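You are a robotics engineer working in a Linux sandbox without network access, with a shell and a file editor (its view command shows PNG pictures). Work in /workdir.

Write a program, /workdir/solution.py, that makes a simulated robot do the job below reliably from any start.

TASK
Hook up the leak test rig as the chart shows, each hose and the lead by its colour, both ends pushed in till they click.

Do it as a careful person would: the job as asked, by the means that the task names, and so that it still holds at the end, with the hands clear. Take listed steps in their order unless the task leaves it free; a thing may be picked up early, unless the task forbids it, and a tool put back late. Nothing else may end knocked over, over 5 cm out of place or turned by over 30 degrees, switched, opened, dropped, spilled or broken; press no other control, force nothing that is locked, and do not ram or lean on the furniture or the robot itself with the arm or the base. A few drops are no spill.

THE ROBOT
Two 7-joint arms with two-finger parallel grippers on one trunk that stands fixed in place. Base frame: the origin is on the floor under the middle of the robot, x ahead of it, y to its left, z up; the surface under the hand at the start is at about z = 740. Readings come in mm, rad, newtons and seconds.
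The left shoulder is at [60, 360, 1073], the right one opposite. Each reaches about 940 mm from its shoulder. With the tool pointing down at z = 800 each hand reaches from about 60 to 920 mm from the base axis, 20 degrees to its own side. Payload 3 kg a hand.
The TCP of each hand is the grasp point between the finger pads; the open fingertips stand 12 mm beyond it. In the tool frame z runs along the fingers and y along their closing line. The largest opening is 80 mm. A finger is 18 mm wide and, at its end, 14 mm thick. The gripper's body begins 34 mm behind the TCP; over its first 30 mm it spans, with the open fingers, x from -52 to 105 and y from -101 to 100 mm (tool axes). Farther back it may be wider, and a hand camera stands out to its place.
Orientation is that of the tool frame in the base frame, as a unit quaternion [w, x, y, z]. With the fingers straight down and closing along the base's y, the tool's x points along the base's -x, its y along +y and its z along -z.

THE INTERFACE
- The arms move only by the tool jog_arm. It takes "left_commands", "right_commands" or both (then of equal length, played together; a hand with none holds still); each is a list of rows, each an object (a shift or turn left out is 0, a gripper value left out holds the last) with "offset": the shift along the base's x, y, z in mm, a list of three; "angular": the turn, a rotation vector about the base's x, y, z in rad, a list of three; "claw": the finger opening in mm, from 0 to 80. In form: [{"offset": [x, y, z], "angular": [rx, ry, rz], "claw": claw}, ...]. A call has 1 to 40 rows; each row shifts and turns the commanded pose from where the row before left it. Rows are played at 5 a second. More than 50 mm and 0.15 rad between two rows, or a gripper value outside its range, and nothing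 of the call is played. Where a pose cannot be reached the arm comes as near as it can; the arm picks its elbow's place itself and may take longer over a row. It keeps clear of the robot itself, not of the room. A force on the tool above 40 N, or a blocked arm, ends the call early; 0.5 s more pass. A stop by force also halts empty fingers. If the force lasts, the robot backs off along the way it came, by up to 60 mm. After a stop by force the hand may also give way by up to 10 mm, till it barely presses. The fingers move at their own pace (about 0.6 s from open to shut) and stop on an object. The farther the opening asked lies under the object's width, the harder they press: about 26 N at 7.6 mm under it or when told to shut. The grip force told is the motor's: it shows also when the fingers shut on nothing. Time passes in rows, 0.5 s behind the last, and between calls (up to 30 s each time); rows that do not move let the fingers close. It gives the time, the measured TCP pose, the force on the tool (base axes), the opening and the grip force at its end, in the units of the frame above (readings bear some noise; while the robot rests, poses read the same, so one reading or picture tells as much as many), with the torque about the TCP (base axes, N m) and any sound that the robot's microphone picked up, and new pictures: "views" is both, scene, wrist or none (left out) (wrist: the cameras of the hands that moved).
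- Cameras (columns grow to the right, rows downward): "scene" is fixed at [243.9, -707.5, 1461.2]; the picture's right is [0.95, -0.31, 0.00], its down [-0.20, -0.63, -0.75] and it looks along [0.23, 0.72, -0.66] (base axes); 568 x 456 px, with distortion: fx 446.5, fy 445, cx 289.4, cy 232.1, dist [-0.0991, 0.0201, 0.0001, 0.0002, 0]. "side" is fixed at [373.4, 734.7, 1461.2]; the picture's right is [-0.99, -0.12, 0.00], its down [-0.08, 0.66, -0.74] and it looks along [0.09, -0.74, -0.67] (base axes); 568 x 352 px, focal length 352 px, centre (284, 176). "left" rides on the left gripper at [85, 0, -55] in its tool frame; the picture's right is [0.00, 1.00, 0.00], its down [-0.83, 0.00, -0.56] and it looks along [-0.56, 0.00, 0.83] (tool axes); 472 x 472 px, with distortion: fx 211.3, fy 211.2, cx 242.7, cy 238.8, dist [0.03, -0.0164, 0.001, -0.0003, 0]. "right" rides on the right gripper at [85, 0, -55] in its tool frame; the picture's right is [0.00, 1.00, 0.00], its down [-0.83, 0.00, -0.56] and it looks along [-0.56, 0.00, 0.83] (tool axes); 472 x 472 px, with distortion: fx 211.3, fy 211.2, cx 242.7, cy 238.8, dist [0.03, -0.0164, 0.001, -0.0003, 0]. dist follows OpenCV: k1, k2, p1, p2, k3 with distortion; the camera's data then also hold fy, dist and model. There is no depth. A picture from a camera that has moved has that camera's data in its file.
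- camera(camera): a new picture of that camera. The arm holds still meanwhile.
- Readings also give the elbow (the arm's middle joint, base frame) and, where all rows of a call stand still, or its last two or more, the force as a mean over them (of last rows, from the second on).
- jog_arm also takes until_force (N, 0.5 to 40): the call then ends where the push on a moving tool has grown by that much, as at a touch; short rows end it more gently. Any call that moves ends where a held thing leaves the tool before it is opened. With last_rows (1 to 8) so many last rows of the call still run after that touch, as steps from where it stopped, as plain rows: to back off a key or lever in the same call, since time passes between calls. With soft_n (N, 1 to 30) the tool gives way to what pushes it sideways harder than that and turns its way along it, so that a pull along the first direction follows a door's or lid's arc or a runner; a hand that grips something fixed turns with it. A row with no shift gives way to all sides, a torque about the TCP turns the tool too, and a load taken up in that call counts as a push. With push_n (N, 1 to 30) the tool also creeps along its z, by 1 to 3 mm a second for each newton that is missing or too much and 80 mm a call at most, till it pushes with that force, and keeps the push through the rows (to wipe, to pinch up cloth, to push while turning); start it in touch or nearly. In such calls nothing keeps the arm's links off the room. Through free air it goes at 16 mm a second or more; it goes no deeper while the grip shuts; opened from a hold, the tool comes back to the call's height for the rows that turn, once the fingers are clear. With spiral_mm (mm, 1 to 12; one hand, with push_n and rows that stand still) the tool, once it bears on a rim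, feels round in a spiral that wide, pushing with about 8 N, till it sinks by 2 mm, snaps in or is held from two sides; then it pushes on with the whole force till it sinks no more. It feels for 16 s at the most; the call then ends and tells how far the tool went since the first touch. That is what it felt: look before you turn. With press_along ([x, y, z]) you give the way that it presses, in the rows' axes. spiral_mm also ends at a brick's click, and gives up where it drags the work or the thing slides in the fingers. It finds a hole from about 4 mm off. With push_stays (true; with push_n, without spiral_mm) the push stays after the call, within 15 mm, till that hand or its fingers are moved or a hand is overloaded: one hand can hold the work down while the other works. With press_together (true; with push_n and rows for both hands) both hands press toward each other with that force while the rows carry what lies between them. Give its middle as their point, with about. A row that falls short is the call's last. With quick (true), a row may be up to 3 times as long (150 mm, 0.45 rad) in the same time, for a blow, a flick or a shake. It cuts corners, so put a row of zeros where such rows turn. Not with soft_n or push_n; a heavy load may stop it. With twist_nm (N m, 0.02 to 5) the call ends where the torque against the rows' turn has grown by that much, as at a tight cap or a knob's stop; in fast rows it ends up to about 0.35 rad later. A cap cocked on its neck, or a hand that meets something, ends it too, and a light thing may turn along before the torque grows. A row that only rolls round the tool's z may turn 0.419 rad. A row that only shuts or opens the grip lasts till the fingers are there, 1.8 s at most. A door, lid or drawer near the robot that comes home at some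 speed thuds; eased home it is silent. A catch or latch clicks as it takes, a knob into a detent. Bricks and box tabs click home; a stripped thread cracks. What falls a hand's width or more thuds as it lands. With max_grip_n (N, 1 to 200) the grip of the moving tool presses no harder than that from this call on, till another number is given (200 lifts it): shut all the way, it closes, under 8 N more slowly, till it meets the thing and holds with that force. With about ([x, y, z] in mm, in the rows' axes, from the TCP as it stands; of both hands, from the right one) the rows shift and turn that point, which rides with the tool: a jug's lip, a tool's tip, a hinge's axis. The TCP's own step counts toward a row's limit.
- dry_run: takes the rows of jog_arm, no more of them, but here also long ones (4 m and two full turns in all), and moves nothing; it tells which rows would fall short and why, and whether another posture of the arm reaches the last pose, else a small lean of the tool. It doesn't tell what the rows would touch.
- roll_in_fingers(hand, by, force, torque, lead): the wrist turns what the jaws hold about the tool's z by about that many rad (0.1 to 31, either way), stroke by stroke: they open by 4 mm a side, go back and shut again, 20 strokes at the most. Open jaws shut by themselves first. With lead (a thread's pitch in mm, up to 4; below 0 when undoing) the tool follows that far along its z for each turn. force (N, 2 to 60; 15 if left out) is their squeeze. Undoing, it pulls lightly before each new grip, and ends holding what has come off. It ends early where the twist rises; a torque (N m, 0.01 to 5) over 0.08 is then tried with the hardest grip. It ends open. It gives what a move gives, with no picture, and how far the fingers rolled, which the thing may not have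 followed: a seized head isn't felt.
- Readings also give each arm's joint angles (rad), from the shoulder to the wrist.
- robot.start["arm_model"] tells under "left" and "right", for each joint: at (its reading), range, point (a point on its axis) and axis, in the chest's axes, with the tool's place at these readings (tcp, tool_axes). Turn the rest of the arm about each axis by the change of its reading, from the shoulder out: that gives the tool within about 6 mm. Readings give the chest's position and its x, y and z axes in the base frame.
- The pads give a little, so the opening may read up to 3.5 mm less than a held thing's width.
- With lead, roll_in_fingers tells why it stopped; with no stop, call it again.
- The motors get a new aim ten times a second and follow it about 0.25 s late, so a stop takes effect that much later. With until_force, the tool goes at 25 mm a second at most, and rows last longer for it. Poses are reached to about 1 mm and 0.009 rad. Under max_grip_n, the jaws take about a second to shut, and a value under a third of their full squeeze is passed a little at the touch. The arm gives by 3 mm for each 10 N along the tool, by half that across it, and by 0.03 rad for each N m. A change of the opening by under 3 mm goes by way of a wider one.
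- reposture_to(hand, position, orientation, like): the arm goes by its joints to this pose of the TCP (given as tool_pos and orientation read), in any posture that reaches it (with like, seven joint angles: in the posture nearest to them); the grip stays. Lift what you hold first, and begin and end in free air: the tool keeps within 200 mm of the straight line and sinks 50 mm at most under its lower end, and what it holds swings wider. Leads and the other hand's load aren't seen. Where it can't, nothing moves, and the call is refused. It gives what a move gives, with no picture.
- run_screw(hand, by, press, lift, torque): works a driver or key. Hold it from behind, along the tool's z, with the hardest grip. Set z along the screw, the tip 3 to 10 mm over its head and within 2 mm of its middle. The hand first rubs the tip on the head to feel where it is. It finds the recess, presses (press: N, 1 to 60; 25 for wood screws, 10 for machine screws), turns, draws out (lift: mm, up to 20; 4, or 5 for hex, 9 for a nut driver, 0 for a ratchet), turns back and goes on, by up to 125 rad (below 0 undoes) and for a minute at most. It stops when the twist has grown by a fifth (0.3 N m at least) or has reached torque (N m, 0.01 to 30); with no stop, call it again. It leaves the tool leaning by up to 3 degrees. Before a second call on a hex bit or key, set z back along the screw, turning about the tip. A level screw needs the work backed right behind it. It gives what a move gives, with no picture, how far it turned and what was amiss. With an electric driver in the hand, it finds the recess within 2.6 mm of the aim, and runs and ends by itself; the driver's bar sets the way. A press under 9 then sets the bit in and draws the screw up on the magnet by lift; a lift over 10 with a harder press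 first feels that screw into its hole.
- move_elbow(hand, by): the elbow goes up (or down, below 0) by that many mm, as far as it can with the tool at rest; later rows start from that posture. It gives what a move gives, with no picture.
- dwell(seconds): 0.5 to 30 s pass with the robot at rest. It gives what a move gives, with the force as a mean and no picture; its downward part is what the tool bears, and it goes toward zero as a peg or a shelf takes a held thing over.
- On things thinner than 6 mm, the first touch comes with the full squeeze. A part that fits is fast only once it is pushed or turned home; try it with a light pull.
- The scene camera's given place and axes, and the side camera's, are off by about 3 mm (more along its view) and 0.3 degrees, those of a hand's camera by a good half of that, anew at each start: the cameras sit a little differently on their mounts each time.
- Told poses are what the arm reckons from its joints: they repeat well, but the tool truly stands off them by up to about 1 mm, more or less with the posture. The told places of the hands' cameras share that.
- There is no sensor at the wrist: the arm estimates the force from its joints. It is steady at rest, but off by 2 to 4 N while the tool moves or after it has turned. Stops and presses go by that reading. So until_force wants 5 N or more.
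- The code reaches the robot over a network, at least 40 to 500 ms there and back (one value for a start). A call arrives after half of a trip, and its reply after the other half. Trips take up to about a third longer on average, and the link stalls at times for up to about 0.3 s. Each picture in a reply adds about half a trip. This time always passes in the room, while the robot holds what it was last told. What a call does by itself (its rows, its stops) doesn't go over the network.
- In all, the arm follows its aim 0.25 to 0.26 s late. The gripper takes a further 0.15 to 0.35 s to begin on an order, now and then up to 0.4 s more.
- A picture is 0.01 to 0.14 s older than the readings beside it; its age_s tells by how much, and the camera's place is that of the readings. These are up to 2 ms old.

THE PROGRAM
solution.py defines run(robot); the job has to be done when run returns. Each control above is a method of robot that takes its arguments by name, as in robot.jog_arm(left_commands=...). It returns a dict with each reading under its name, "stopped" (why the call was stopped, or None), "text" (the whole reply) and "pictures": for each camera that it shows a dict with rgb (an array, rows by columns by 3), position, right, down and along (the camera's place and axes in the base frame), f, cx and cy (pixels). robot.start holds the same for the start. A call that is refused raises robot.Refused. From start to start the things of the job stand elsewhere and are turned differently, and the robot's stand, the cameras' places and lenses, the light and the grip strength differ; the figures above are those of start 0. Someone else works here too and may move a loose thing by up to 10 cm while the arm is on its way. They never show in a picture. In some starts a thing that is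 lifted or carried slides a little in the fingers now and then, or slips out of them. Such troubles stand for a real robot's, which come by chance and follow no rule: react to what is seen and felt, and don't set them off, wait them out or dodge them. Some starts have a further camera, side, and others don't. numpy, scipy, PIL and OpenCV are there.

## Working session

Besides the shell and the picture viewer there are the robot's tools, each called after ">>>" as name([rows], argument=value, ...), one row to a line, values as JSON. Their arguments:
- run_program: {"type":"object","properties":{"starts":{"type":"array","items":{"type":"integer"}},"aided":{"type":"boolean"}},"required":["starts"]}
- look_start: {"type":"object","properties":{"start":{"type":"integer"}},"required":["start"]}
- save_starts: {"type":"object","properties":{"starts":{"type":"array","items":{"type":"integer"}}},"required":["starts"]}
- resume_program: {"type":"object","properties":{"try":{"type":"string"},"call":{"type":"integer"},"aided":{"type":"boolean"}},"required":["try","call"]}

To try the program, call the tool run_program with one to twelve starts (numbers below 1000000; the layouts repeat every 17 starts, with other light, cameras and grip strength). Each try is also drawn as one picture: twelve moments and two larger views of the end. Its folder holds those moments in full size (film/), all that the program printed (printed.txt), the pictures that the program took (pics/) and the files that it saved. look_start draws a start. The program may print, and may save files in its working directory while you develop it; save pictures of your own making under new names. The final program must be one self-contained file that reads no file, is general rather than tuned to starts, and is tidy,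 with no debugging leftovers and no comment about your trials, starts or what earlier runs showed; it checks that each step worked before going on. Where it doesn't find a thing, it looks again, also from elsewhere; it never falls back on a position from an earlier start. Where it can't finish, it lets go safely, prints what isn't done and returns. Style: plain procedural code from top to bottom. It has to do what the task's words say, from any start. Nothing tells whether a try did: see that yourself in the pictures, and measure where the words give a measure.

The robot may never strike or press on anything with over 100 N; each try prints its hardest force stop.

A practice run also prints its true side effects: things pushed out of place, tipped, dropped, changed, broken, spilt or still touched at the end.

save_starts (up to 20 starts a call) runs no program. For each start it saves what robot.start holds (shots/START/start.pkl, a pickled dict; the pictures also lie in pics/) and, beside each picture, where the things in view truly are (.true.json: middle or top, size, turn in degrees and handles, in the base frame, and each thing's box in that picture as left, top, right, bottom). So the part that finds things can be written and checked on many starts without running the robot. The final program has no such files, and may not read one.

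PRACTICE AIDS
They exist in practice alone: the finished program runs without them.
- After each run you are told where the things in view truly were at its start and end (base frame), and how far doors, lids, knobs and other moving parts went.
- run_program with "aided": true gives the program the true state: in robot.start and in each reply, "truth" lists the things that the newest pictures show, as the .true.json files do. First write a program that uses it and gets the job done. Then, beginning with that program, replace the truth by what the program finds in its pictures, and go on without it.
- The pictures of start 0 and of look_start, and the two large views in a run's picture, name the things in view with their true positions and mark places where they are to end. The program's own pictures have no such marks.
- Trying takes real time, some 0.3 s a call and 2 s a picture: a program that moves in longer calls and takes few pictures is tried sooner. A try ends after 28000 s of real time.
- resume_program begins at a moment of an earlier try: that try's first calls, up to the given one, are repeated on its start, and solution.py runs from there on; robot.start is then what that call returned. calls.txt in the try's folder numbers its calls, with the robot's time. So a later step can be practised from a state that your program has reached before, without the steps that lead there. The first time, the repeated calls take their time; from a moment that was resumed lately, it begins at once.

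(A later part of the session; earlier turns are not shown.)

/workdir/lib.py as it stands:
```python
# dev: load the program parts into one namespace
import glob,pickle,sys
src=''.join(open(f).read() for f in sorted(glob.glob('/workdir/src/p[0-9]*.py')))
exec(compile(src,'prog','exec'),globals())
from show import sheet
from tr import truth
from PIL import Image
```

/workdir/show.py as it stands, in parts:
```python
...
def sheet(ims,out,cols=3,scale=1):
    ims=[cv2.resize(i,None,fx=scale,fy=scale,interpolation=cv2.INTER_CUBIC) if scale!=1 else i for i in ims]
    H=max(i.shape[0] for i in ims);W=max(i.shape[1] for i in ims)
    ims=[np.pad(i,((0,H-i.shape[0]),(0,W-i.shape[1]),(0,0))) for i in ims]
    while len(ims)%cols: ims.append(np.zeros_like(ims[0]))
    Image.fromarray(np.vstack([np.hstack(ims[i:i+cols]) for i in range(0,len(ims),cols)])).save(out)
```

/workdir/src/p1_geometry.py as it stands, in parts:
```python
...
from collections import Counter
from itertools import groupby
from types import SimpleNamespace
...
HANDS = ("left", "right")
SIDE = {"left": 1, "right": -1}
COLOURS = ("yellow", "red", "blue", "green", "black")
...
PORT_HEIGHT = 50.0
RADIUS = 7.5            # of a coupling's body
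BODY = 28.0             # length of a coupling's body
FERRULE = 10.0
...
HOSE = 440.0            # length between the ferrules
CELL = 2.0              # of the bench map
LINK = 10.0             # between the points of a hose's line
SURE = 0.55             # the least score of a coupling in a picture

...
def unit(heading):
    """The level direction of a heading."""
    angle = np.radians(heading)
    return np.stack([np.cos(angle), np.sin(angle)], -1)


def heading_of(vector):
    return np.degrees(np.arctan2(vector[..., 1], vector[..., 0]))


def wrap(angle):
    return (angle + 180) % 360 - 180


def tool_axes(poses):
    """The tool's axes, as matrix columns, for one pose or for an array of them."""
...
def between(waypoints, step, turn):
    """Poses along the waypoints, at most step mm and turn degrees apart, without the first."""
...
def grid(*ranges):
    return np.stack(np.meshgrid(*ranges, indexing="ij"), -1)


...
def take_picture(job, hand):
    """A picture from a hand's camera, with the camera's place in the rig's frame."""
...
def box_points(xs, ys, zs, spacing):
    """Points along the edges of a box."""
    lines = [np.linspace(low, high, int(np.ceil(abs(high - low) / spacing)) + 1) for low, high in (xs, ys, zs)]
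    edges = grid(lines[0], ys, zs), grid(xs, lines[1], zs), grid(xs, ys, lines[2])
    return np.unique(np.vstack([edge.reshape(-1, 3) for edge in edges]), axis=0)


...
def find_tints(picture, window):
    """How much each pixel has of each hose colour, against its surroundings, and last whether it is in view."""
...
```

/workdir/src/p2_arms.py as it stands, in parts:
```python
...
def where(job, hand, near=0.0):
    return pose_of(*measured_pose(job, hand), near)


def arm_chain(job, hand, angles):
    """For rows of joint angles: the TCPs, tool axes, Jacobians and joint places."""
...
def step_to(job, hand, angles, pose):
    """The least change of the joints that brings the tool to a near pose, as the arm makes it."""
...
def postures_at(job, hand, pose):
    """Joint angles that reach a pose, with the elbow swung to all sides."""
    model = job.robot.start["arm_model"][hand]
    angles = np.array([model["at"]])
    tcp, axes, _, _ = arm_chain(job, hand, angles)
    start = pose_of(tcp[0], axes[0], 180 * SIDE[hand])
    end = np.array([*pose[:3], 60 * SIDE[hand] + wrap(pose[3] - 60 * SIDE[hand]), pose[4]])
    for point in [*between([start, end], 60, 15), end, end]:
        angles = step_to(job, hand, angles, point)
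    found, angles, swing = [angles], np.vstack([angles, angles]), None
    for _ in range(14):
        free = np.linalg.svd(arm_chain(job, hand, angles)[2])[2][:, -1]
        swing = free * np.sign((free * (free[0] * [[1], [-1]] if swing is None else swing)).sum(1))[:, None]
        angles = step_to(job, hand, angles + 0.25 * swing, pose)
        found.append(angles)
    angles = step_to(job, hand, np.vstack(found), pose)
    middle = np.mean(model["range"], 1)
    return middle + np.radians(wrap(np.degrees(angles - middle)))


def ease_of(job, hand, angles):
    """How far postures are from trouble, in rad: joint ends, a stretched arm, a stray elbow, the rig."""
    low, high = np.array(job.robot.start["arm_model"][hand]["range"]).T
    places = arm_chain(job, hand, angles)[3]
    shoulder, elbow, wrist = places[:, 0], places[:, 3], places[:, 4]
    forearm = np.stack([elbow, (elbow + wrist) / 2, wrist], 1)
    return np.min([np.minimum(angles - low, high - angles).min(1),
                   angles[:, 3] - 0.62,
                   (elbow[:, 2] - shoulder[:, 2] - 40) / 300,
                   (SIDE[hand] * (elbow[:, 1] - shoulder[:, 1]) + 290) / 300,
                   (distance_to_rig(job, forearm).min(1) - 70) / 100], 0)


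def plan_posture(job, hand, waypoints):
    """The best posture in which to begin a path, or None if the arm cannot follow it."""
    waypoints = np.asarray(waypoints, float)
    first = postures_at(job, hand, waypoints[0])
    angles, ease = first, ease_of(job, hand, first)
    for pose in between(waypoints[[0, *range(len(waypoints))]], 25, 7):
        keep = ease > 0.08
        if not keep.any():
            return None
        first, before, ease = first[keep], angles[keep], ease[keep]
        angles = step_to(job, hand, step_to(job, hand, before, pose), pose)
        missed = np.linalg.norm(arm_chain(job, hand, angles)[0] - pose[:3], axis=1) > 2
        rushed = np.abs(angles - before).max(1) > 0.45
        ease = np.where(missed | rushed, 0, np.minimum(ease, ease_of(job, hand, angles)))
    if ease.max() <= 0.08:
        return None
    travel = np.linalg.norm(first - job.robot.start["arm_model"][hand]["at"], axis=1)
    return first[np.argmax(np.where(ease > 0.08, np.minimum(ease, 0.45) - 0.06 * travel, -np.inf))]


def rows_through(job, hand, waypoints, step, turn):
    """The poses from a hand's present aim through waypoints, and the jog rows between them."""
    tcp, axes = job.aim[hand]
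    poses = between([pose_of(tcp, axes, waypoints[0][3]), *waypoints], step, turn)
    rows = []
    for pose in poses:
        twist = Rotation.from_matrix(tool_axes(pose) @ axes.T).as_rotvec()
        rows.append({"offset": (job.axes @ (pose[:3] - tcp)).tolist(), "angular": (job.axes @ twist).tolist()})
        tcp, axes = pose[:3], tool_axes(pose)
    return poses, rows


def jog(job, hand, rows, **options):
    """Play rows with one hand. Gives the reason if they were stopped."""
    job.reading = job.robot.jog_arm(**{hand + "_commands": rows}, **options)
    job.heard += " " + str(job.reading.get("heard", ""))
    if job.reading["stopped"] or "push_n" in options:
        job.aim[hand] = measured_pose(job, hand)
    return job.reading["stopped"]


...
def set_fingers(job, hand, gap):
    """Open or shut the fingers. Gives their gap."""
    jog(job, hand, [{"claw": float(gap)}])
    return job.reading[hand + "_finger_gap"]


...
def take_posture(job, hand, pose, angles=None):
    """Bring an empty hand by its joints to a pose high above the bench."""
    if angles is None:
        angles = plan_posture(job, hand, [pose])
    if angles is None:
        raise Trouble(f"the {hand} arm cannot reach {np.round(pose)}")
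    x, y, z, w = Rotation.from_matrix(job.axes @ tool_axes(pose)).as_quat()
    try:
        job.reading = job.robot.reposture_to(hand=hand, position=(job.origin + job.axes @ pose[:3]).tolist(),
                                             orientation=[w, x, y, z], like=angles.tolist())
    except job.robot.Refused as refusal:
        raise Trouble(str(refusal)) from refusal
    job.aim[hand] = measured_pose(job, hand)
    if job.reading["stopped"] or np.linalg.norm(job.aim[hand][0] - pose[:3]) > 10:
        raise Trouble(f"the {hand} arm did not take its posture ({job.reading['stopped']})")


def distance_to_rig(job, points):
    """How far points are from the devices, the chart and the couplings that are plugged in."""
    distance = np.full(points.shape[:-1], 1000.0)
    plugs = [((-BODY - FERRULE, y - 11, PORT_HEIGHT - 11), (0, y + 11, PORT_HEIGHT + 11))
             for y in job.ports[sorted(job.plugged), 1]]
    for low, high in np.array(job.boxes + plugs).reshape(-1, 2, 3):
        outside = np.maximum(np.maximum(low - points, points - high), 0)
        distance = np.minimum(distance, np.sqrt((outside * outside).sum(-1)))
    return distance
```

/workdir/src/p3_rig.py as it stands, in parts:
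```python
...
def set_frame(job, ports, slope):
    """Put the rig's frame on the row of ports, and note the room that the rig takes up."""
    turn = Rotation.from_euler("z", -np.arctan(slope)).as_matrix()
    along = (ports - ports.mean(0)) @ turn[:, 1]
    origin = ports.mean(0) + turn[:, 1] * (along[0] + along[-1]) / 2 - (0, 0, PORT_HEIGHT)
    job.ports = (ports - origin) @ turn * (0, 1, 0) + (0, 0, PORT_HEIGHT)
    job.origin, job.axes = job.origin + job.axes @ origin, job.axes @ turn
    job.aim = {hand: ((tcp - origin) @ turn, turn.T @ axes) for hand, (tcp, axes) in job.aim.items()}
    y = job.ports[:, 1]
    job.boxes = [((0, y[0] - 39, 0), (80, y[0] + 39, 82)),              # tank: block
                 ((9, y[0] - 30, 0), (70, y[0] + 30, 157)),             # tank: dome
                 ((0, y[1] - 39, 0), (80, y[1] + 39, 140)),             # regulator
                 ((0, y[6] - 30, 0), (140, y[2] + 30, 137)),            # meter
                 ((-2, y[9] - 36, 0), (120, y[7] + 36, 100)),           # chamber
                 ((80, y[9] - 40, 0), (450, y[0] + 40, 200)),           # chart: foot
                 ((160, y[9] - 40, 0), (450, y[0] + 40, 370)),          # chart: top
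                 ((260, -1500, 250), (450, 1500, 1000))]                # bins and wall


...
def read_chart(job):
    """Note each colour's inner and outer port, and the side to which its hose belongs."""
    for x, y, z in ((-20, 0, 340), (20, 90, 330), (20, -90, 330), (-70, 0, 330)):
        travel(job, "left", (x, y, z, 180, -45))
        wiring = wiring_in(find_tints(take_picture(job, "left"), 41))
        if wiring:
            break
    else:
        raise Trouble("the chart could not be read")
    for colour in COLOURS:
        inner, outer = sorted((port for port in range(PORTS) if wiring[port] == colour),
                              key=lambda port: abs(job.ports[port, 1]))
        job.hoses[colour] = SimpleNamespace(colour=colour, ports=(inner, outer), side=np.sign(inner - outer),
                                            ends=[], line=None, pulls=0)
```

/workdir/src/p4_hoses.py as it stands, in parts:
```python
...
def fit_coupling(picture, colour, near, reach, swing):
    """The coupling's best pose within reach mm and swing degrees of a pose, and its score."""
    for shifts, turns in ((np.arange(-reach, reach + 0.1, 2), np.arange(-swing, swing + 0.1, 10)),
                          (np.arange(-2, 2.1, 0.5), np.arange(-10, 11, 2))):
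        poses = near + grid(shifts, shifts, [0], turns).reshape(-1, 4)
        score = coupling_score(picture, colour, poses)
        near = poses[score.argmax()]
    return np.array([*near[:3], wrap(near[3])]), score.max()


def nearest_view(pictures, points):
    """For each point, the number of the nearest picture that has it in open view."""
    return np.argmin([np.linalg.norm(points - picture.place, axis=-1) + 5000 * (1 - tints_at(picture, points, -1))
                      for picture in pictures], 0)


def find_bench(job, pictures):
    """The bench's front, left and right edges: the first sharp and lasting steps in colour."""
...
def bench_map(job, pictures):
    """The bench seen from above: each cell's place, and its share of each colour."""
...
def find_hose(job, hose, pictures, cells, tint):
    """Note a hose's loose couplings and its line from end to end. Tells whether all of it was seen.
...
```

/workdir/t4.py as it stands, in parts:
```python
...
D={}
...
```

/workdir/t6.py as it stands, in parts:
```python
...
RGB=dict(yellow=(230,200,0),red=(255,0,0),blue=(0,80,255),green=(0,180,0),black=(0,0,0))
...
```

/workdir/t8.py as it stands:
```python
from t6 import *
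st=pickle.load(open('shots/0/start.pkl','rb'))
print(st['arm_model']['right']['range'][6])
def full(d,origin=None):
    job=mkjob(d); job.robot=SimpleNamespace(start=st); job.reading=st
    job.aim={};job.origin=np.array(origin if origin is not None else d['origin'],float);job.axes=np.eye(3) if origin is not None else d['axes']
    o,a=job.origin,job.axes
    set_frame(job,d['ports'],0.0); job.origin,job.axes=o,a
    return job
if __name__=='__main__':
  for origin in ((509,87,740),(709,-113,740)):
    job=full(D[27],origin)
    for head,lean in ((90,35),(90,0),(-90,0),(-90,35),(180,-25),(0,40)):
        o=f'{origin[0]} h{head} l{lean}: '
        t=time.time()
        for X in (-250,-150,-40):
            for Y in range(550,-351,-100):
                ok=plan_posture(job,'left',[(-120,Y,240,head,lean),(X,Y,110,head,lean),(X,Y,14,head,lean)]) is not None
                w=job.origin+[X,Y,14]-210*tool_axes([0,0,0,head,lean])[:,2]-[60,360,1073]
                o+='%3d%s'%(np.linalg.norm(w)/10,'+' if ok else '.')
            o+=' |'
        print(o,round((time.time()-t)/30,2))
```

```bash
cd /workdir && cat > t10.py <<'EOF'
from t8 import *
np.set_printoptions(precision=2,suppress=True,linewidth=200)
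job=full(D[27],(509,87,740))
rng=np.array(st['arm_model']['left']['range']);R=np.random.default_rng(0)
for X,lean in ((-68,43),(-15,43)):
  pose=np.array([X,313,59,0,lean*1.])
  A=R.uniform(rng[:,0],rng[:,1],(3000,7))
  for _ in range(60): A=A+np.clip(step_to(job,'left',A,pose)-A,-.3,.3)
  mid=rng.mean(1);A=mid+np.radians(wrap(np.degrees(A-mid)))
  tcp,ax,_,pl=arm_chain(job,'left',A)
  ok=(np.linalg.norm(tcp-pose[:3],axis=1)<1)&(np.abs(ax-tool_axes(pose)).max((1,2))<.01)
  A,pl=A[ok],pl[ok];m=np.minimum(A-rng[:,0],rng[:,1]-A).min(1)
  seen=[]
  for i in np.argsort(-m):
    if m[i]>0.03 and all(np.abs(A[i]-A[j]).max()>.45 for j in seen):
        seen.append(i);print(X,A[i],'margin %.2f'%m[i],'elbow',(pl[i,3]-pl[i,0]).round(),'ease %.2f'%ease_of(job,'left',A[i:i+1])[0])
EOF
python t10.py
```

```text
[-3.64774, 2.07694]
-68 [-1.58 -0.96  1.98  2.82  2.75  0.84  1.26] margin 0.11 elbow [  78. -277.  154.] ease 0.04
-68 [ 1.57  0.97 -1.17  2.82  2.75  0.84  1.26] margin 0.11 elbow [  77. -279.  152.] ease 0.04
-68 [-2.13  1.5   1.01  2.82 -2.75  0.85 -2.09] margin 0.11 elbow [-110.  306.  -23.] ease -0.21
-68 [ 1.03 -1.48 -2.13  2.82 -2.75  0.83 -2.06] margin 0.11 elbow [-105.  309.  -14.] ease -0.18
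-68 [-1.84 -0.58  2.01  2.78  2.79  0.69  0.8 ] margin 0.07 elbow [ 126. -175.  245.] ease 0.07
-68 [ 1.29  0.57 -1.12  2.78  2.79  0.68  0.79] margin 0.07 elbow [ 127. -171.  247.] ease 0.07
-68 [-1.9   1.12  1.11  2.78 -2.79  0.68 -1.62] margin 0.07 elbow [-26. 309. 104.] ease 0.07
-68 [-1.34 -1.39  2.07  2.86  2.79  1.02  1.72] margin 0.07 elbow [  -3. -326.   17.] ease -0.12
-68 [ 1.81  1.4  -1.07  2.86  2.79  1.02  1.72] margin 0.07 elbow [  -4. -326.   15.] ease -0.12
-68 [ 1.25 -1.11 -2.03  2.77 -2.79  0.68 -1.6 ] margin 0.07 elbow [-23. 307. 108.] ease 0.07
-15 [-1.66 -1.06  1.98  2.68  2.67  0.84  1.37] margin 0.20 elbow [ 101. -285.  125.] ease 0.02
-15 [ 1.49  1.08 -1.16  2.68  2.67  0.84  1.38] margin 0.20 elbow [  98. -287.  120.] ease 0.01
-15 [ 1.23 -1.46 -2.04  2.68 -2.67  0.84 -1.96] margin 0.20 elbow [-36. 325.  -3.] ease -0.14
-15 [-1.91  1.46  1.1   2.68 -2.67  0.84 -1.97] margin 0.19 elbow [-36. 325.  -3.] ease -0.14
-15 [ 1.22  0.68 -1.07  2.63  2.71  0.65  0.93] margin 0.15 elbow [ 147. -190.  221.] ease 0.15
-15 [-1.69  1.06  1.12  2.63 -2.72  0.64 -1.51] margin 0.15 elbow [ 39. 300. 122.] ease 0.15
-15 [ 1.45 -1.06 -2.02  2.63 -2.72  0.64 -1.51] margin 0.15 elbow [ 40. 300. 123.] ease 0.15
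-15 [-1.43 -1.52  2.02  2.73  2.72  1.05  1.81] margin 0.14 elbow [  27. -325.  -20.] ease -0.20
-15 [-1.95 -0.65  2.09  2.62  2.72  0.64  0.9 ] margin 0.14 elbow [ 149. -182.  226.] ease 0.14
-15 [ 1.72  1.53 -1.12  2.73  2.72  1.06  1.82] margin 0.14 elbow [  26. -325.  -23.] ease -0.21
-15 [ 0.77  0.4  -0.75  2.59  2.83  0.52  0.5 ] margin 0.03 elbow [167. -83. 268.] ease 0.03
```

```bash
cd /workdir && python - <<'EOF'
s=open('src/p2_arms.py').read()
s=s.replace("for _ in range(14):","for _ in range(30):").replace("angles + 0.25 * swing","angles + 0.12 * swing")
s=s.replace("keep = ease > 0.08","keep = ease > LEAST_EASE").replace("ease.max() <= 0.08","ease.max() <= LEAST_EASE").replace("np.where(ease > 0.08,","np.where(ease > LEAST_EASE,")
s=s.replace("angles[:, 3] - 0.62,","angles[:, 3] - 0.65,").replace("- shoulder[:, 2] - 40) / 300","- shoulder[:, 2] - 30) / 300").replace("+ 290) / 300","+ 300) / 300").replace(".min(1) - 70) / 100",".min(1) - 75) / 100")
open('src/p2_arms.py','w').write(s)
s=open('src/p1_geometry.py').read()
s=s.replace("SURE = 0.55 ","LEAST_EASE = 0.045      # rad that a posture must keep from trouble\nSURE = 0.55 ")
open('src/p1_geometry.py','w').write(s)
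EOF
cat > t9.py <<'EOF'
from t8 import *
for cl in (0,15):
  for origin in ((509,87,740),(509,37,740),(509,-63,740),(509,-113,740),(559,87,740)):
    job=full(D[27],origin)
    o=f'{origin[:2]}'
    for name,head,Ys,port,lean in (('tank',90,(380,440,500,560),0,43),('reg',90,(380,440,500,560),1,35),('ch9',-90,(-380,-440,-500,-560),9,35),('ch7',-90,(-380,-440,-500,-560),7,35)):
        o+=f' {name}: '
        yp=job.ports[port,1]
        for X in (-210,-170,-120,-70):
            for Y in Ys:
                path=[(-100,Y,240,head,lean),(X,Y,110,head,lean),(X,Y,14,head,lean),(X,Y,95,head,lean),(-68,yp,95,0,lean-cl),(-64,yp,59,0,lean),(-15,yp,59,0,lean),(-35,yp,110,0,lean-10),(-60,yp,230,0,5)]
                ok=[plan_posture(job,h,path) is not None for h in HANDS]
                o+='.RLB'[2*ok[0]+ok[1]]
            o+=' '
    print(o)
EOF
python t9.py
```

```text
[-3.64774, 2.07694]
(509, 87) tank: .... ..LL LLLL LLLL  reg: ...L LLLL LLLL LLLL  ch9: BB.. BBRR BRRR BRRR  ch7: BB.. BBRR BRRR BRRR 
(509, 37) tank: .... .... LLLL LLLL  reg: .... LLLL LLLL LLLL  ch9: B... BRRR RRRR RRRR  ch7: B... BRRR BRRR RRRR 
(509, -63) tank: LL.. BLLL LLLL LLLL  reg: BR.. BBLL BLLL LLLL  ch9: ...R RRRR RRRR RRRR  ch7: .... RRRR RRRR RRRR 
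(509, -113) tank: BLL. LLLL LLLL LLLL  reg: BBR. BBBL BBLL BBLL  ch9: ..RR RRRR RRRR RRRR  ch7: ...R RRRR RRRR RRRR 
(559, 87) tank: LLLL LLLL LLLL LLLL  reg: LLLL LLLL LLLL LLLL  ch9: BBRR BRRR BRRR RRRR  ch7: BBRR BRRR BRRR RRRR 
(509, 87) tank: ...L LLLL LLLL LLLL  reg: ..LL LLLL LLLL LLLL  ch9: BB.. BBRR BRRR BRRR  ch7: BBL. BBRR BBRR BRRR 
(509, 37) tank: .... LLLL LLLL LLLL  reg: ...L LLLL LLLL LLLL  ch9: B... BRRR BRRR RRRR  ch7: BL.. BRRR BRRR RRRR 
(509, -63) tank: BL.. BLLL LLLL LLLL  reg: BR.. BBLL BLLL BLLL  ch9: ...R RRRR RRRR RRRR  ch7: ...R RRRR RRRR RRRR 
(509, -113) tank: BBL. BBLL LLLL LLLL  reg: BBR. BBBL BBLL BBLL  ch9: ..RR RRRR RRRR RRRR  ch7: ..RR RRRR RRRR RRRR 
(559, 87) tank: LLLL LLLL LLLL LLLL  reg: LLLL LLLL LLLL LLLL  ch9: BBRR BRRR BRRR RRRR  ch7: BBRR BBRR BRRR RRRR 
```

```bash
cd /workdir && python - <<'EOF'
s=open('src/p2_arms.py').read()
a=s.index("def plan_posture"); b=s.index("def rows_through")
s=s[:a]+'''def plan_posture(job, hand, waypoints):
    """The best posture in which to begin a path, and its merit; None if the arm cannot follow the path."""
    waypoints = np.asarray(waypoints, float)
    first = postures_at(job, hand, waypoints[0])
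    angles, ease = first, ease_of(job, hand, first)
    for pose in between(waypoints[[0, *range(len(waypoints))]], 25, 7):
        keep = ease > LEAST_EASE
        if not keep.any():
            break
        first, before, ease = first[keep], angles[keep], ease[keep]
        angles = step_to(job, hand, step_to(job, hand, before, pose), pose)
        missed = np.linalg.norm(arm_chain(job, hand, angles)[0] - pose[:3], axis=1) > 2
        rushed = np.abs(angles - before).max(1) > 0.45
        ease = np.where(missed | rushed, 0, np.minimum(ease, ease_of(job, hand, angles)))
    if ease.max() <= LEAST_EASE:
        return None, -np.inf
    oddness = np.linalg.norm(first - job.robot.start["arm_model"][hand]["at"], axis=1)
    merit = np.where(ease > LEAST_EASE, np.minimum(ease, 0.4) - 0.06 * oddness, -np.inf)
    return first[merit.argmax()], merit.max()


def choose_arm(job, waypoints):
    """The hand that follows a path best, and the posture to begin it in; None if neither can."""
    middle = np.mean(waypoints, 0)[1] + job.origin[1]
    plans = {hand: plan_posture(job, hand, waypoints) for hand in HANDS}
    hand = max(HANDS, key=lambda hand: plans[hand][1] + SIDE[hand] * middle / 1500)
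    return None if plans[hand][0] is None else (hand, plans[hand][0])


def wrists_of(poses):
    return np.asarray(poses)[..., :3] - 210 * tool_axes(poses)[..., 2]


def out_of_reach(job, hand, poses, margin=0.0):
    """Roughly by how much poses are too near to a shoulder or too far from it."""
    shoulder = arm_chain(job, hand, np.array([job.robot.start["arm_model"][hand]["at"]]))[3][0, 0]
    distance = np.linalg.norm(wrists_of(poses) - shoulder, axis=-1)
    return np.maximum(np.maximum(285 + margin - distance, distance - 735 + margin), 0)


'''+s[b:]
s=s.replace("        angles = plan_posture(job, hand, [pose])\n","        angles = plan_posture(job, hand, [pose])[0]\n")
a=s.index("def distance_to_rig")
s=s[:a]+'''def distance_to_rig(job, points, plugs=()):
    """How far points are from the devices, the chart, the plugged couplings and those to come; below 0 inside."""
    plugs = [((-BODY - FERRULE - 18, y - 10, PORT_HEIGHT - 20), (0, y + 10, PORT_HEIGHT + 9))
             for y in job.ports[sorted({*job.plugged, *plugs}), 1]]
    distance = np.full(points.shape[:-1], 1000, np.float32)
    points = np.ascontiguousarray(np.moveaxis(points, -1, 0), np.float32)
    for low, high in job.boxes + plugs:
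        beyond = [np.maximum(low[k] - points[k], points[k] - high[k]) for k in range(3)]
        outside = np.sqrt(sum(np.maximum(part, 0) ** 2 for part in beyond))
        distance = np.minimum(distance, outside + np.minimum(np.maximum.reduce(beyond), 0))
    return distance


'''
open('src/p2_arms.py','w').write(s)
s=open('src/p3_rig.py').read()
s=s.replace('''                 ((9, y[0] - 30, 0), (70, y[0] + 30, 157)),             # tank: dome
''','''                 ((9, y[0] - 30, 0), (70, y[0] + 30, 143)),             # tank: dome
                 ((20, y[0] - 22, 0), (60, y[0] + 22, 157)),            # tank: top
''')
s=s.replace('''ends=[], line=None, pulls=0)''','''ends=[], line=None, pulls=[0, 0], misses=[])''')
open('src/p3_rig.py','w').write(s)
s=open('src/p1_geometry.py').read()
s=s.replace("CELL = 2.0 ","GRIP_BACK = 7.0         # of the TCP behind the middle of a coupling's body\nSTAND_OFF = -66.0       # x of the TCP from where a coupling is aimed at its port\nCARRY = 95.0            # height of the TCP on the way to a port\nHIGH = 240.0            # height from which the hands look and change their posture\nCELL = 2.0 ")
open('src/p1_geometry.py','w').write(s)
s=open('src/p4_hoses.py').read()
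s=s.replace('''        near = poses[score.argmax()]
    return np.array([*near[:3], wrap(near[3])]), score.max()''','''        near = poses[score.argmax()]
    near = np.average(poses, 0, np.exp((score - score.max()) / 0.02))
    return np.array([*near[:3], wrap(near[3])]), score.max()''').replace("(np.arange(-2, 2.1, 0.5), np.arange(-10, 11, 2))","(np.arange(-3, 3.1, 0.5), np.arange(-10, 11, 2))")
s+='''def look_pose(hand, y=410.0, x=-134.0):
    """A pose from which a hand looks down on the bench; as given, the one where it waits while idle."""
    return np.array([x, y * SIDE[hand], HIGH, 180, 4])


def go_to_look(job, hand, *place):
    pose = look_pose(hand, *place)
    if np.abs(where(job, hand, 180) - pose).max() > 5:
        take_posture(job, hand, pose)
    if job.reading[hand + "_finger_gap"] < 70:
        set_fingers(job, hand, 80)


def survey(job, hand):
    """Find all hoses anew, looking again from elsewhere if an end does not show. The given hand moves first."""
    other = HANDS[hand == "left"]
    for middle, outer, x in ((0, 410, -134), (90, 330, -100), (-70, 480, -150)):
        pictures = []
        for looker, y in ((hand, middle), (hand, outer), (other, outer)):
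            go_to_look(job, looker, y, x)
            pictures.append(find_tints(take_picture(job, looker), 51))
        if job.bench is None:
            find_bench(job, pictures)
        check_plugs(job, pictures)
        cells, tints = bench_map(job, pictures)
        if all([find_hose(job, job.hoses[colour], pictures, cells, tints[..., k]) for k, colour in enumerate(COLOURS)]):
            break
    for looker in HANDS:
        go_to_look(job, looker)


def check_plugs(job, pictures):
    """Strike off the ports whose couplings no longer sit in them."""
    for hose in job.hoses.values():
        for port in job.plugged & set(hose.ports):
            seat = np.array([-BODY / 2, *job.ports[port, 1:], 0])
            pose, score = fit_coupling(pictures[nearest_view(pictures, seat[None, :3])[0]], hose.colour, seat, 14, 0)
            if score < 0.35:
                job.plugged.discard(port)


'''
open('src/p4_hoses.py','w').write(s)
EOF
cat > src/p5_plan.py <<'EOF'
# ---------------------------------------------------------------- planning

def hand_points():
    """Points on the outside of a hand, in the tool's frame."""
    ring = unit(np.arange(0, 360, 22.5))
    return np.vstack([box_points((-9, 9), (-28, 28), (12, -10), 28),                     # fingertips
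                      box_points((-28, 28), (-101, 101), (-34, -100), 24),               # body
                      box_points((-52, -40), (-22, 22), (-46, -82), 24),                 # connector
                      [(x, y, z) for x, z in ((75, -64), (95, -51), (111, -70), (93, -84)) for y in (-21, 0, 21)],
                      np.insert(60 * ring, 2, -100, 1), np.insert(85 * ring, 2, -135, 1)])


HAND_POINTS = hand_points()


def hand_room(job, poses, plugs=()):
    """The least distance between the rig and a hand at each pose."""
    poses = np.asarray(poses, float)
    points = poses[..., None, :3] + HAND_POINTS @ np.swapaxes(tool_axes(poses), -1, -2)
    return distance_to_rig(job, points, plugs).min(-1)


def touch_height(lean):
    """The TCP's height when the fingertips touch the bench."""
    return 12 * np.cos(np.radians(lean)) + 9 * np.abs(np.sin(np.radians(lean)))


def at_height(pose, z):
    return np.array([pose[0], pose[1], z, pose[3], pose[4]])


def line_from(hose, end):
    return hose.line[::-1] if end else hose.line


def clutter(job, hose, end, spared):
    """Discs (x, y, radius) that cover the hoses and couplings, but for a slice of one hose counted from an end."""
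    discs = [np.array([(1e4, 1e4, 0.0)])]
    for other in job.hoses.values():
        if other.line is not None:
            line = np.delete(line_from(hose, end), spared, 0) if other is hose else other.line
            discs.append(np.insert(line, 2, 4.0, 1))
        for number, pose in enumerate(other.ends):
            if pose is not None and not (other is hose and number == end):
                along = np.array([-7, 0, 7, 19, 26])
                discs.append(np.column_stack([pose[:2] + along[:, None] * unit(pose[3]), (9, 9, 9, 4, 4)]))
    return np.vstack(discs)


def room_in(discs, poses, behind, ahead, aside):
    """The least distance between the discs and a patch of bench around each pose."""
    poses = np.asarray(poses, float)[..., None, :]
    offset = discs[:, :2] - poses[..., :2]
    along, across = ((offset * unit(poses[..., 3] + turn)).sum(-1) for turn in (0, 90))
    beyond = np.maximum(-behind - along, along - ahead), np.abs(across) - np.asarray(aside)[..., None]
    outside = np.hypot(*np.maximum(beyond, 0)) + np.minimum(np.maximum(*beyond), 0)
    return (outside - discs[:, 2]).min(-1)


def grasp_of(couplings, lean):
    """The poses in which the hand takes couplings (x, y, z, heading) to plug them in."""
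    place = couplings[..., :2] - GRIP_BACK * unit(couplings[..., 3])
    return np.stack(np.broadcast_arrays(place[..., 0], place[..., 1], touch_height(lean), couplings[..., 3], lean), -1)


def grasp_room(job, hose, end, grasps):
    """How far other things lie from the fingers at each grasp, and from the coupling that they take."""
    discs = clutter(job, hose, end, slice(9))
    return np.minimum(room_in(discs, grasps, 13, 14, 27), room_in(discs, grasps, 28, 30, 4))


def seated_pose(job, port):
    """The hand's pose with a coupling home in a port, leaning enough for the camera to clear the device."""
    poses = np.array([(-BODY / 2 - GRIP_BACK, job.ports[port, 1], touch_height(lean) + PORT_HEIGHT - RADIUS + 1, 0, lean)
                      for lean in (35, 39, 43)])
    room = hand_room(SimpleNamespace(**{**vars(job), "plugged": set()}), poses)
    return poses[np.argmax(np.minimum(room, 5))]


def way_down(job, pose):
    """The waypoints from high above the bench down to a pose; the last but one is for a close look."""
    start = np.array([np.clip(pose[0], -120, -100), pose[1], HIGH, *pose[3:]])
    above = [at_height(pose, 190)] if pose[0] > -120 else []
    return [start, *above, at_height(pose, 80 if hand_room(job, pose) > 12 else 140), pose]


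def way_up(pose):
    """The waypoints from a pose to a height from which the arm may change its posture."""
    top = np.array([np.clip(pose[0], -120, -70), pose[1], HIGH - 10, pose[3], pose[4] / 4])
    return [at_height(pose, 110), at_height(pose, 190), top] if pose[0] > -120 else [at_height(pose, 110), top]


def way_out(seated):
    """The waypoints by which the open hand leaves a port."""
    return [seated + (-16, 0, 50, 0, -8), np.array([-65, seated[1], HIGH - 10, 0, 5])]


def missed_at(hose, place):
    """Whether the fingers have failed at this place of a hose more than once."""
    return sum(np.linalg.norm(miss - place[:2]) < 15 for miss in hose.misses) > 1


def plan_plug(job, hose, end, coupling):
    """A plan to take a coupling and carry it before its port, or None if it cannot be taken where it lies."""
    if coupling is None or missed_at(hose, coupling):
        return None
    seated = seated_pose(job, hose.ports[end])
    grasp = grasp_of(coupling, seated[4])
    if hand_room(job, grasp) < 7 or grasp_room(job, hose, end, grasp) < 1 or coupling[0] < job.bench.front + 8:
        return None
    lifted, before = at_height(grasp, CARRY), np.array([STAND_OFF, *seated[1:]])
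    over = at_height(before, CARRY) - (4, 0, 0, 0, 15)
    for x in (None, -135, -200):
        detour = [np.array([min(x, lifted[0]), *lifted[1:]]),
                  np.array([x, (lifted[1] + over[1]) / 2, CARRY, grasp[3] / 3, over[4]])] if x else []
        carry = [lifted, *detour, over, before]
        if hand_room(job, between(carry[:-1], 15, 8)).min() > 6:
            arm = choose_arm(job, [*way_down(job, grasp), *carry, seated + (6, 0, 0, 0, 0), *way_out(seated)])
            if arm:
                return SimpleNamespace(kind="plug", hose=hose, end=end, index=0, anchor=coupling, pose=grasp, gap=26,
                                       carry=carry, hand=arm[0], angles=arm[1])
    return None


def holds_for(job, hose, end):
    """The ways to get hold of a hose, best first for moving an end: by the coupling, pinched, or raked from behind."""
    line, holds = line_from(hose, end), []

    def add(kind, index, anchor, place, turn, lean, gap, cost):
        pose = np.array([*place, touch_height(lean), wrap(turn), lean])
        if anchor[0] > job.bench.front + 8 and not missed_at(hose, anchor):
            holds.append(SimpleNamespace(kind=kind, hose=hose, end=end, index=index, anchor=anchor, pose=pose, gap=gap,
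                                         cost=cost + LINK * index))

    coupling = hose.ends[end]
    if coupling is not None:
        for skew, flip, lean in product((0, 25, -25), (0, 180), (0, 35)):
            turn = coupling[3] + skew + flip
            add("coupling", 0, coupling, coupling[:2] - lean / 12 * unit(turn), turn, lean, 26 + abs(skew) / 2,
                abs(skew) + lean / 5)
    for index in range(5, len(line) - (17 if hose.ports[1 - end] in job.plugged else 5), 2):
        anchor = np.array([*line[index], 3, heading_of(line[index - 2] - line[index + 2])])
        for skew, flip in product((0, 20, -20, 40, -40), (0, 180)):
            add("pinch", index, anchor, line[index], anchor[3] + skew + flip, 0, 16 + abs(skew) / 2.2, 1.5 * abs(skew))
        if line[index, 0] > -110 and abs(unit(anchor[3])[0]) < 0.6:
            back = line[index - 2:index + 3, 0].max()
            for turn, lean, behind in ((180, -24, 12), (0, 35, 10), (0, 43, 9)):
                add("rake", index, anchor, (back + behind, line[index, 1]), turn, lean, 0, 130)
    if not holds:
        return []
    usable = []
    for hold, room in zip(holds, hand_room(job, [hold.pose for hold in holds])):
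        if room > (4 if hold.kind == "rake" else 7):
            discs = clutter(job, hose, end, slice(max(hold.index - 7, 0), hold.index + 8))
            free = room_in(discs, hold.pose, 11, 11, hold.gap / 2 + 14)
            hold.cost += 4 * max(9 - free, 0) + 3 * max(15 - room, 0)
            if hold.kind == "rake":
                hold.cost += 60 * (room_in(discs, at_height(hold.pose, 0) * (1, 1, 0, 0, 0), 100, 0, 20) < 0)
            if free > 1:
                usable.append(hold)
    return sorted(usable, key=lambda hold: hold.cost)


def share_of(moves, share):
    """So much of moves (x, y, turn) as is done at a share of the way: the hose leaves the devices early."""
    early = np.where(moves[..., 0] < 0, min(1, 3 * share), share)
    return np.stack([moves[..., 0] * early, moves[..., 1] * share, moves[..., 2] * share], -1)


def dragged(line, index, moves):
    """Where a hose comes to lie for each move of one of its points: it is stiff near there, and the rest trails."""
    chain = np.tile(line @ (1, 1j), (len(moves), 1))
    first, last = (0 if index <= 11 else index - 2), min(index + 3, len(line) - 1)
    middle, held = chain[0, index], chain[0, first:last + 1] - chain[0, index]
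    for share in np.linspace(0, 1, 19)[1:]:
        x, y, turn = share_of(moves, share).T[..., None]
        chain[:, first:last + 1] = middle + x + 1j * y + held * np.exp(1j * np.radians(turn))
        for way, points in ((1, range(last + 1, len(line))), (-1, range(first - 1, -1, -1))):
            for k in points:
                ahead = chain[:, k - way] - chain[:, k - 2 * way]
                bend = np.clip(np.angle((chain[:, k] - chain[:, k - way]) * ahead.conj()), -0.16, 0.16)
                chain[:, k] = chain[:, k - way] + LINK * np.exp(1j * (np.angle(ahead) + bend))
    return np.stack([chain.real, chain.imag], -1)


def parking_y(job, hose):
    """Where a hose's outer end lies when the hose is drawn out to its own side."""
    return np.clip(job.ports[hose.ports[0], 1] + hose.side * (HOSE + 30), job.bench.right + 90, job.bench.left - 90)


def first_ends(lines):
    """The poses of the couplings at which lines begin."""
    heading = heading_of(lines[:, 0] - lines[:, 2])
    return np.column_stack([lines[:, 0], np.full(len(lines), RADIUS + 1), heading])


def lying_cost(job, hose, end, lines, plugs):
    """How badly each of the lines leaves a hose, and its given end, for being plugged in."""
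    seated = seated_pose(job, hose.ports[end])
    grasps = grasp_of(first_ends(lines), seated[4])
    x, y = lines[..., 0], lines[..., 1]
    hands = [hand for hand in HANDS if out_of_reach(job, hand, seated) < 5] or HANDS
    cost = (3 * np.clip(20 - hand_room(job, grasps, plugs), 0, 90)
            + 3 * np.clip(14 - grasp_room(job, hose, end, grasps), 0, 25)
            + np.min([out_of_reach(job, hand, grasps, 35) for hand in hands], 0)
            + 0.15 * np.abs(x[:, 0] + 175) + 0.5 * np.maximum(np.abs(grasps[:, 3]) - 100, 0)
            + 4 * np.maximum(job.bench.front + 40 - x, 0).max(1)
            + 4 * np.maximum(np.maximum(job.bench.right + 50 - y, y - job.bench.left + 50), 0).max(1)
            + 2 * np.maximum(x + 10, 0)[:, :20].max(1))
    if end == 0:
        return cost + 0.3 * np.abs(y[:, 0] - seated[1])
    if hose.ports[0] in job.plugged:
        return cost + 0.3 * np.abs(y[:, 0] - seated[1] - 130 * hose.side)
    return cost + np.abs(y[:, 0] - parking_y(job, hose))


def moves_for(job, hold):
    """The moves (x, y, turn) worth weighing for a hold."""
    hose, (x, y) = hold.hose, hold.anchor[:2]
    if hold.kind == "rake":
        return grid(np.arange(-135, -170, -15) - x, [0.0], [0.0]).reshape(-1, 3)
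    parking = hold.end == 1 and hose.ports[0] not in job.plugged
    along = hose.side * np.arange(-50, 520, 25) if parking else np.arange(-150, 151, 25)
    square = wrap(90 * hose.side * (1 if hold.end else -1) - first_ends(line_from(hose, hold.end)[None])[0, 3])
    turns = np.unique(np.clip([0, square, square - 25, square + 25], -70, 70).round(-1)) if hold.index <= 11 else [0]
    moves = grid(np.arange(job.bench.front + 43, -60, 20) - x, along, turns).reshape(-1, 3)
    if hose.ports[1 - hold.end] in job.plugged:
        plug = job.ports[hose.ports[1 - hold.end], :2] - (BODY + FERRULE, 0)
        slack = max(HOSE - 50 - LINK * hold.index, np.linalg.norm(hold.anchor[:2] - plug))
        moves = moves[np.linalg.norm(hold.anchor[:2] + moves[:, :2] - plug, axis=1) <= slack]
    return moves[np.hypot(moves[:, 0], moves[:, 1]) > 25]


def plan_pull(job, hose, end, plugs=()):
    """A plan to move a hose so that an end of it lies better, or None if none is found."""
    line = line_from(hose, end)
    present = lying_cost(job, hose, end, line[None], plugs)[0]
    holds = [hold for hold in holds_for(job, hose, end) if min(out_of_reach(job, hand, hold.pose) for hand in HANDS) < 10]
    for hold in holds[:6] + holds[6::6][:8]:
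        moves = moves_for(job, hold)
        drops = hold.pose + np.insert(moves, [2, 3], 0, 1)
        reach = np.min([out_of_reach(job, hand, drops) + out_of_reach(job, hand, hold.pose) for hand in HANDS], 0)
        moves, drops = moves[reach < 10], drops[reach < 10]
        if not len(moves):
            continue
        lines = dragged(line, hold.index, moves)
        discs = clutter(job, hose, end, slice(None))
        pushed = np.maximum(moves[:, :2] @ -unit(hold.anchor[3]) - 40, 0)
        cost = (lying_cost(job, hose, end, lines, plugs) + 0.08 * np.hypot(moves[:, 0], moves[:, 1])
                + 0.2 * np.abs(moves[:, 2]) + pushed + 2 * np.clip(5 - room_in(discs, drops, 11, 11, 27), 0, 15))
        if hold.kind != "rake" and hose.pulls[end] < 2:
            cost[cost > present - 10] = np.inf
        for best in np.argsort(cost)[:40:4]:
            lift = 0 if hold.kind == "rake" else 32
            hold.carry = [hold.pose + np.insert(share_of(moves[best], share), [2, 3], (lift, 0)) for share in (0, 1 / 3, 1)]
            if np.isfinite(cost[best]) and hand_room(job, between(hold.carry, 15, 8)).min() > 4:
                arm = choose_arm(job, [*way_down(job, hold.pose), *hold.carry, drops[best], *way_up(drops[best])])
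                if arm:
                    hold.hand, hold.angles = arm
                    return hold
    return None


def next_plan(job):
    """The most urgent step that can be planned.

    First the hoses are drawn apart, so that none will have to be threaded round another. Then the inner ends are
    fetched out and plugged in, and last the outer ends; each time from the outermost port inward.
    """
    hoses = [hose for hose in job.hoses.values() if hose.line is not None]
    ends = [(hose, end) for end in (0, 1)
            for hose in sorted(hoses, key=lambda hose: -abs(job.ports[hose.ports[end], 1]))
            if hose.ports[end] not in job.plugged]
    astray = [hose for hose in hoses if not job.plugged & set(hose.ports) and hose.pulls[1] < 4
              and hose.side * (parking_y(job, hose) - hose.line[-1, 1]) > 90]
    for hose in sorted(astray, key=lambda hose: min([hold.cost for hold in holds_for(job, hose, 1)], default=np.inf)):
        plan = plan_pull(job, hose, 1)
        if plan:
            return plan
    earlier = []
    for hose, end in ends:
        if end == 0 and hose.pulls[0] < 4:
            grasp = grasp_of(first_ends(hose.line[None])[0], seated_pose(job, hose.ports[0])[4])
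            plan = hand_room(job, grasp, earlier) < 8 and plan_pull(job, hose, 0, earlier)
            if plan:
                return plan
            earlier.append(hose.ports[0])
    for hose, end in ends:
        plan = plan_plug(job, hose, end, hose.ends[end]) or (hose.pulls[end] < 9 and plan_pull(job, hose, end))
        if plan:
            return plan
    return None


EOF
sed -i 's/from itertools import groupby/from itertools import groupby, product/' src/p1_geometry.py
sed -i 's/pulls=0)/pulls=[0,0],misses=[])/' t6.py
cat > t11.py <<'EOF'
# offline rollout of the planner with its own hose model
from t8 import *
import lib
def describe(p):
    return f'{p.hose.colour[:3]}{p.end}:{p.kind[:4]}{p.index}{p.hand[0].upper()}'
def drawl(job,plan=None):
    im=np.full((180,660,3),255,np.uint8);px=lambda p:(int(330-p[1]/2),int(25-p[0]/2))
    for lo,hi in job.boxes[:6]: cv2.rectangle(im,px(lo),px(hi),(170,170,170),-1)
    cv2.line(im,px((-283,640)),px((-283,-650)),(120,120,120))
    for h in job.hoses.values():
        if h.line is None: continue
        cv2.polylines(im,[np.array([px(p) for p in h.line])],False,RGB[h.colour],2)
        for e in h.ends:
            if e is not None: cv2.line(im,px(e[:2]-10*unit(e[3])),px(e[:2]+12*unit(e[3])),RGB[h.colour],6)
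    if plan: cv2.polylines(im,[np.array([px(p) for p in plan.carry])],False,(255,0,255),1);cv2.circle(im,px(plan.pose),5,(255,0,255))
    return im
if __name__=='__main__':
  ims=[]
  for s,d in D.items():
    job=full(d);P=[find_tints(p,51) for p in d['survey']]
    find_bench(job,P);cells,tints=bench_map(job,P)
    [find_hose(job,h,P,cells,tints[...,k]) for k,h in enumerate(job.hoses.values())]
    o=f'{s}:';t=time.time();ims.append(drawl(job))
    for n in range(25):
        p=next_plan(job)
        if p is None: o+=' NONE';break
        o+=' '+describe(p)
        if p.kind=='plug': break
        h=p.hose;h.pulls[p.end]+=1
        mv=(p.carry[-1]-p.carry[0])[[0,1,3]]
        l=dragged(line_from(h,p.end),p.index,mv[None])[0];h.line=l[::-1] if p.end else l
        h.ends=[first_ends(h.line[None])[0],first_ends(h.line[None,::-1])[0]]
    print(o,round((time.time()-t)/(n+1),1));ims.append(drawl(job))
  sheet(ims,'v/a.png',4,.75)
EOF
python t11.py
```

```text
[-3.64774, 2.07694]
27: yel1:coup0L red1:coup0R blu1:coup0L bla1:coup0R gre1:rake13L gre1:coup0R gre0:rake7R bla0:pinc5L bla0:plug0L 0.5
28: gre1:coup0R red1:pinc19R blu1:rake17L blu1:pinc7L bla1:rake13R bla1:coup0R bla1:coup0R gre0:coup0L bla0:pinc5R bla0:plug0L 0.3
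29: red1:coup0R blu1:pinc5L bla1:rake31L bla1:pinc19R bla1:pinc17R gre0:rake17R gre1:coup0R blu0:plug0R 0.4
30: yel1:coup0L red1:coup0R blu1:coup0L gre1:coup0R bla1:pinc11R blu0:pinc13L blu1:coup0L gre0:coup0L gre1:coup0R gre0:coup0L bla0:pinc11L bla0:plug0L 0.5
31: red1:coup0R gre1:coup0R blu1:coup0L bla1:rake31L bla1:pinc23R bla1:coup0R bla1:coup0R bla0:coup0R gre0:rake5R gre0:coup0L gre1:pinc9R bla0:coup0R bla0:plug0R 0.4
32: yel1:coup0L gre1:coup0R blu1:coup0L bla1:rake5R bla1:coup0R bla0:pinc5R blu0:coup0R blu1:coup0L blu0:coup0L gre0:rake5R gre1:coup0R bla0:plug0R 0.3
33: yel1:coup0L red1:coup0R blu1:coup0L gre1:rake5R gre1:coup0R bla1:rake29L bla1:pinc21R bla1:pinc9R gre0:pinc9R bla0:coup0L bla0:plug0L 0.3
35: yel1:coup0L blu1:coup0L red1:coup0R bla1:rake41L bla1:pinc31R bla1:pinc5R bla1:coup0R bla0:coup0R blu0:pinc5R blu1:coup0L blu0:coup0R red0:coup0L bla0:plug0R 0.3
37: yel1:coup0L blu1:coup0L gre1:coup0R red1:coup0L red1:coup0R bla1:rake5R bla1:pinc5R bla0:coup0L blu0:rake5L bla0:plug0L 0.3
38: yel1:coup0L red1:coup0R gre1:coup0R blu1:coup0L bla0:coup0L bla1:pinc35R bla1:coup0L bla1:coup0L bla1:coup0L bla0:pinc7R blu0:rake5L gre0:coup0L gre1:coup0R bla0:pinc5L bla0:plug0R 0.4
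41: yel1:coup0L gre1:pinc5R blu1:pinc5L bla1:rake7R bla1:pinc15R bla0:pinc15R blu0:coup0L blu1:coup0L blu0:coup0L blu1:coup0L blu0:coup0L blu1:coup0L blu0:coup0L gre0:rake5R gre1:rake21R gre0:coup0R gre1:pinc11R gre0:coup0L gre1:coup0R bla0:plug0R 0.3
42: yel1:coup0L gre1:coup0R red1:pinc5R bla1:rake5R bla1:pinc17R bla0:pinc7R gre0:coup0L bla0:coup0R bla0:coup0R bla0:coup0L bla1:pinc11R bla0:pinc11R bla0:plug0R 0.3
```

```bash
cd /workdir
echo
```

```text
(no output)
```

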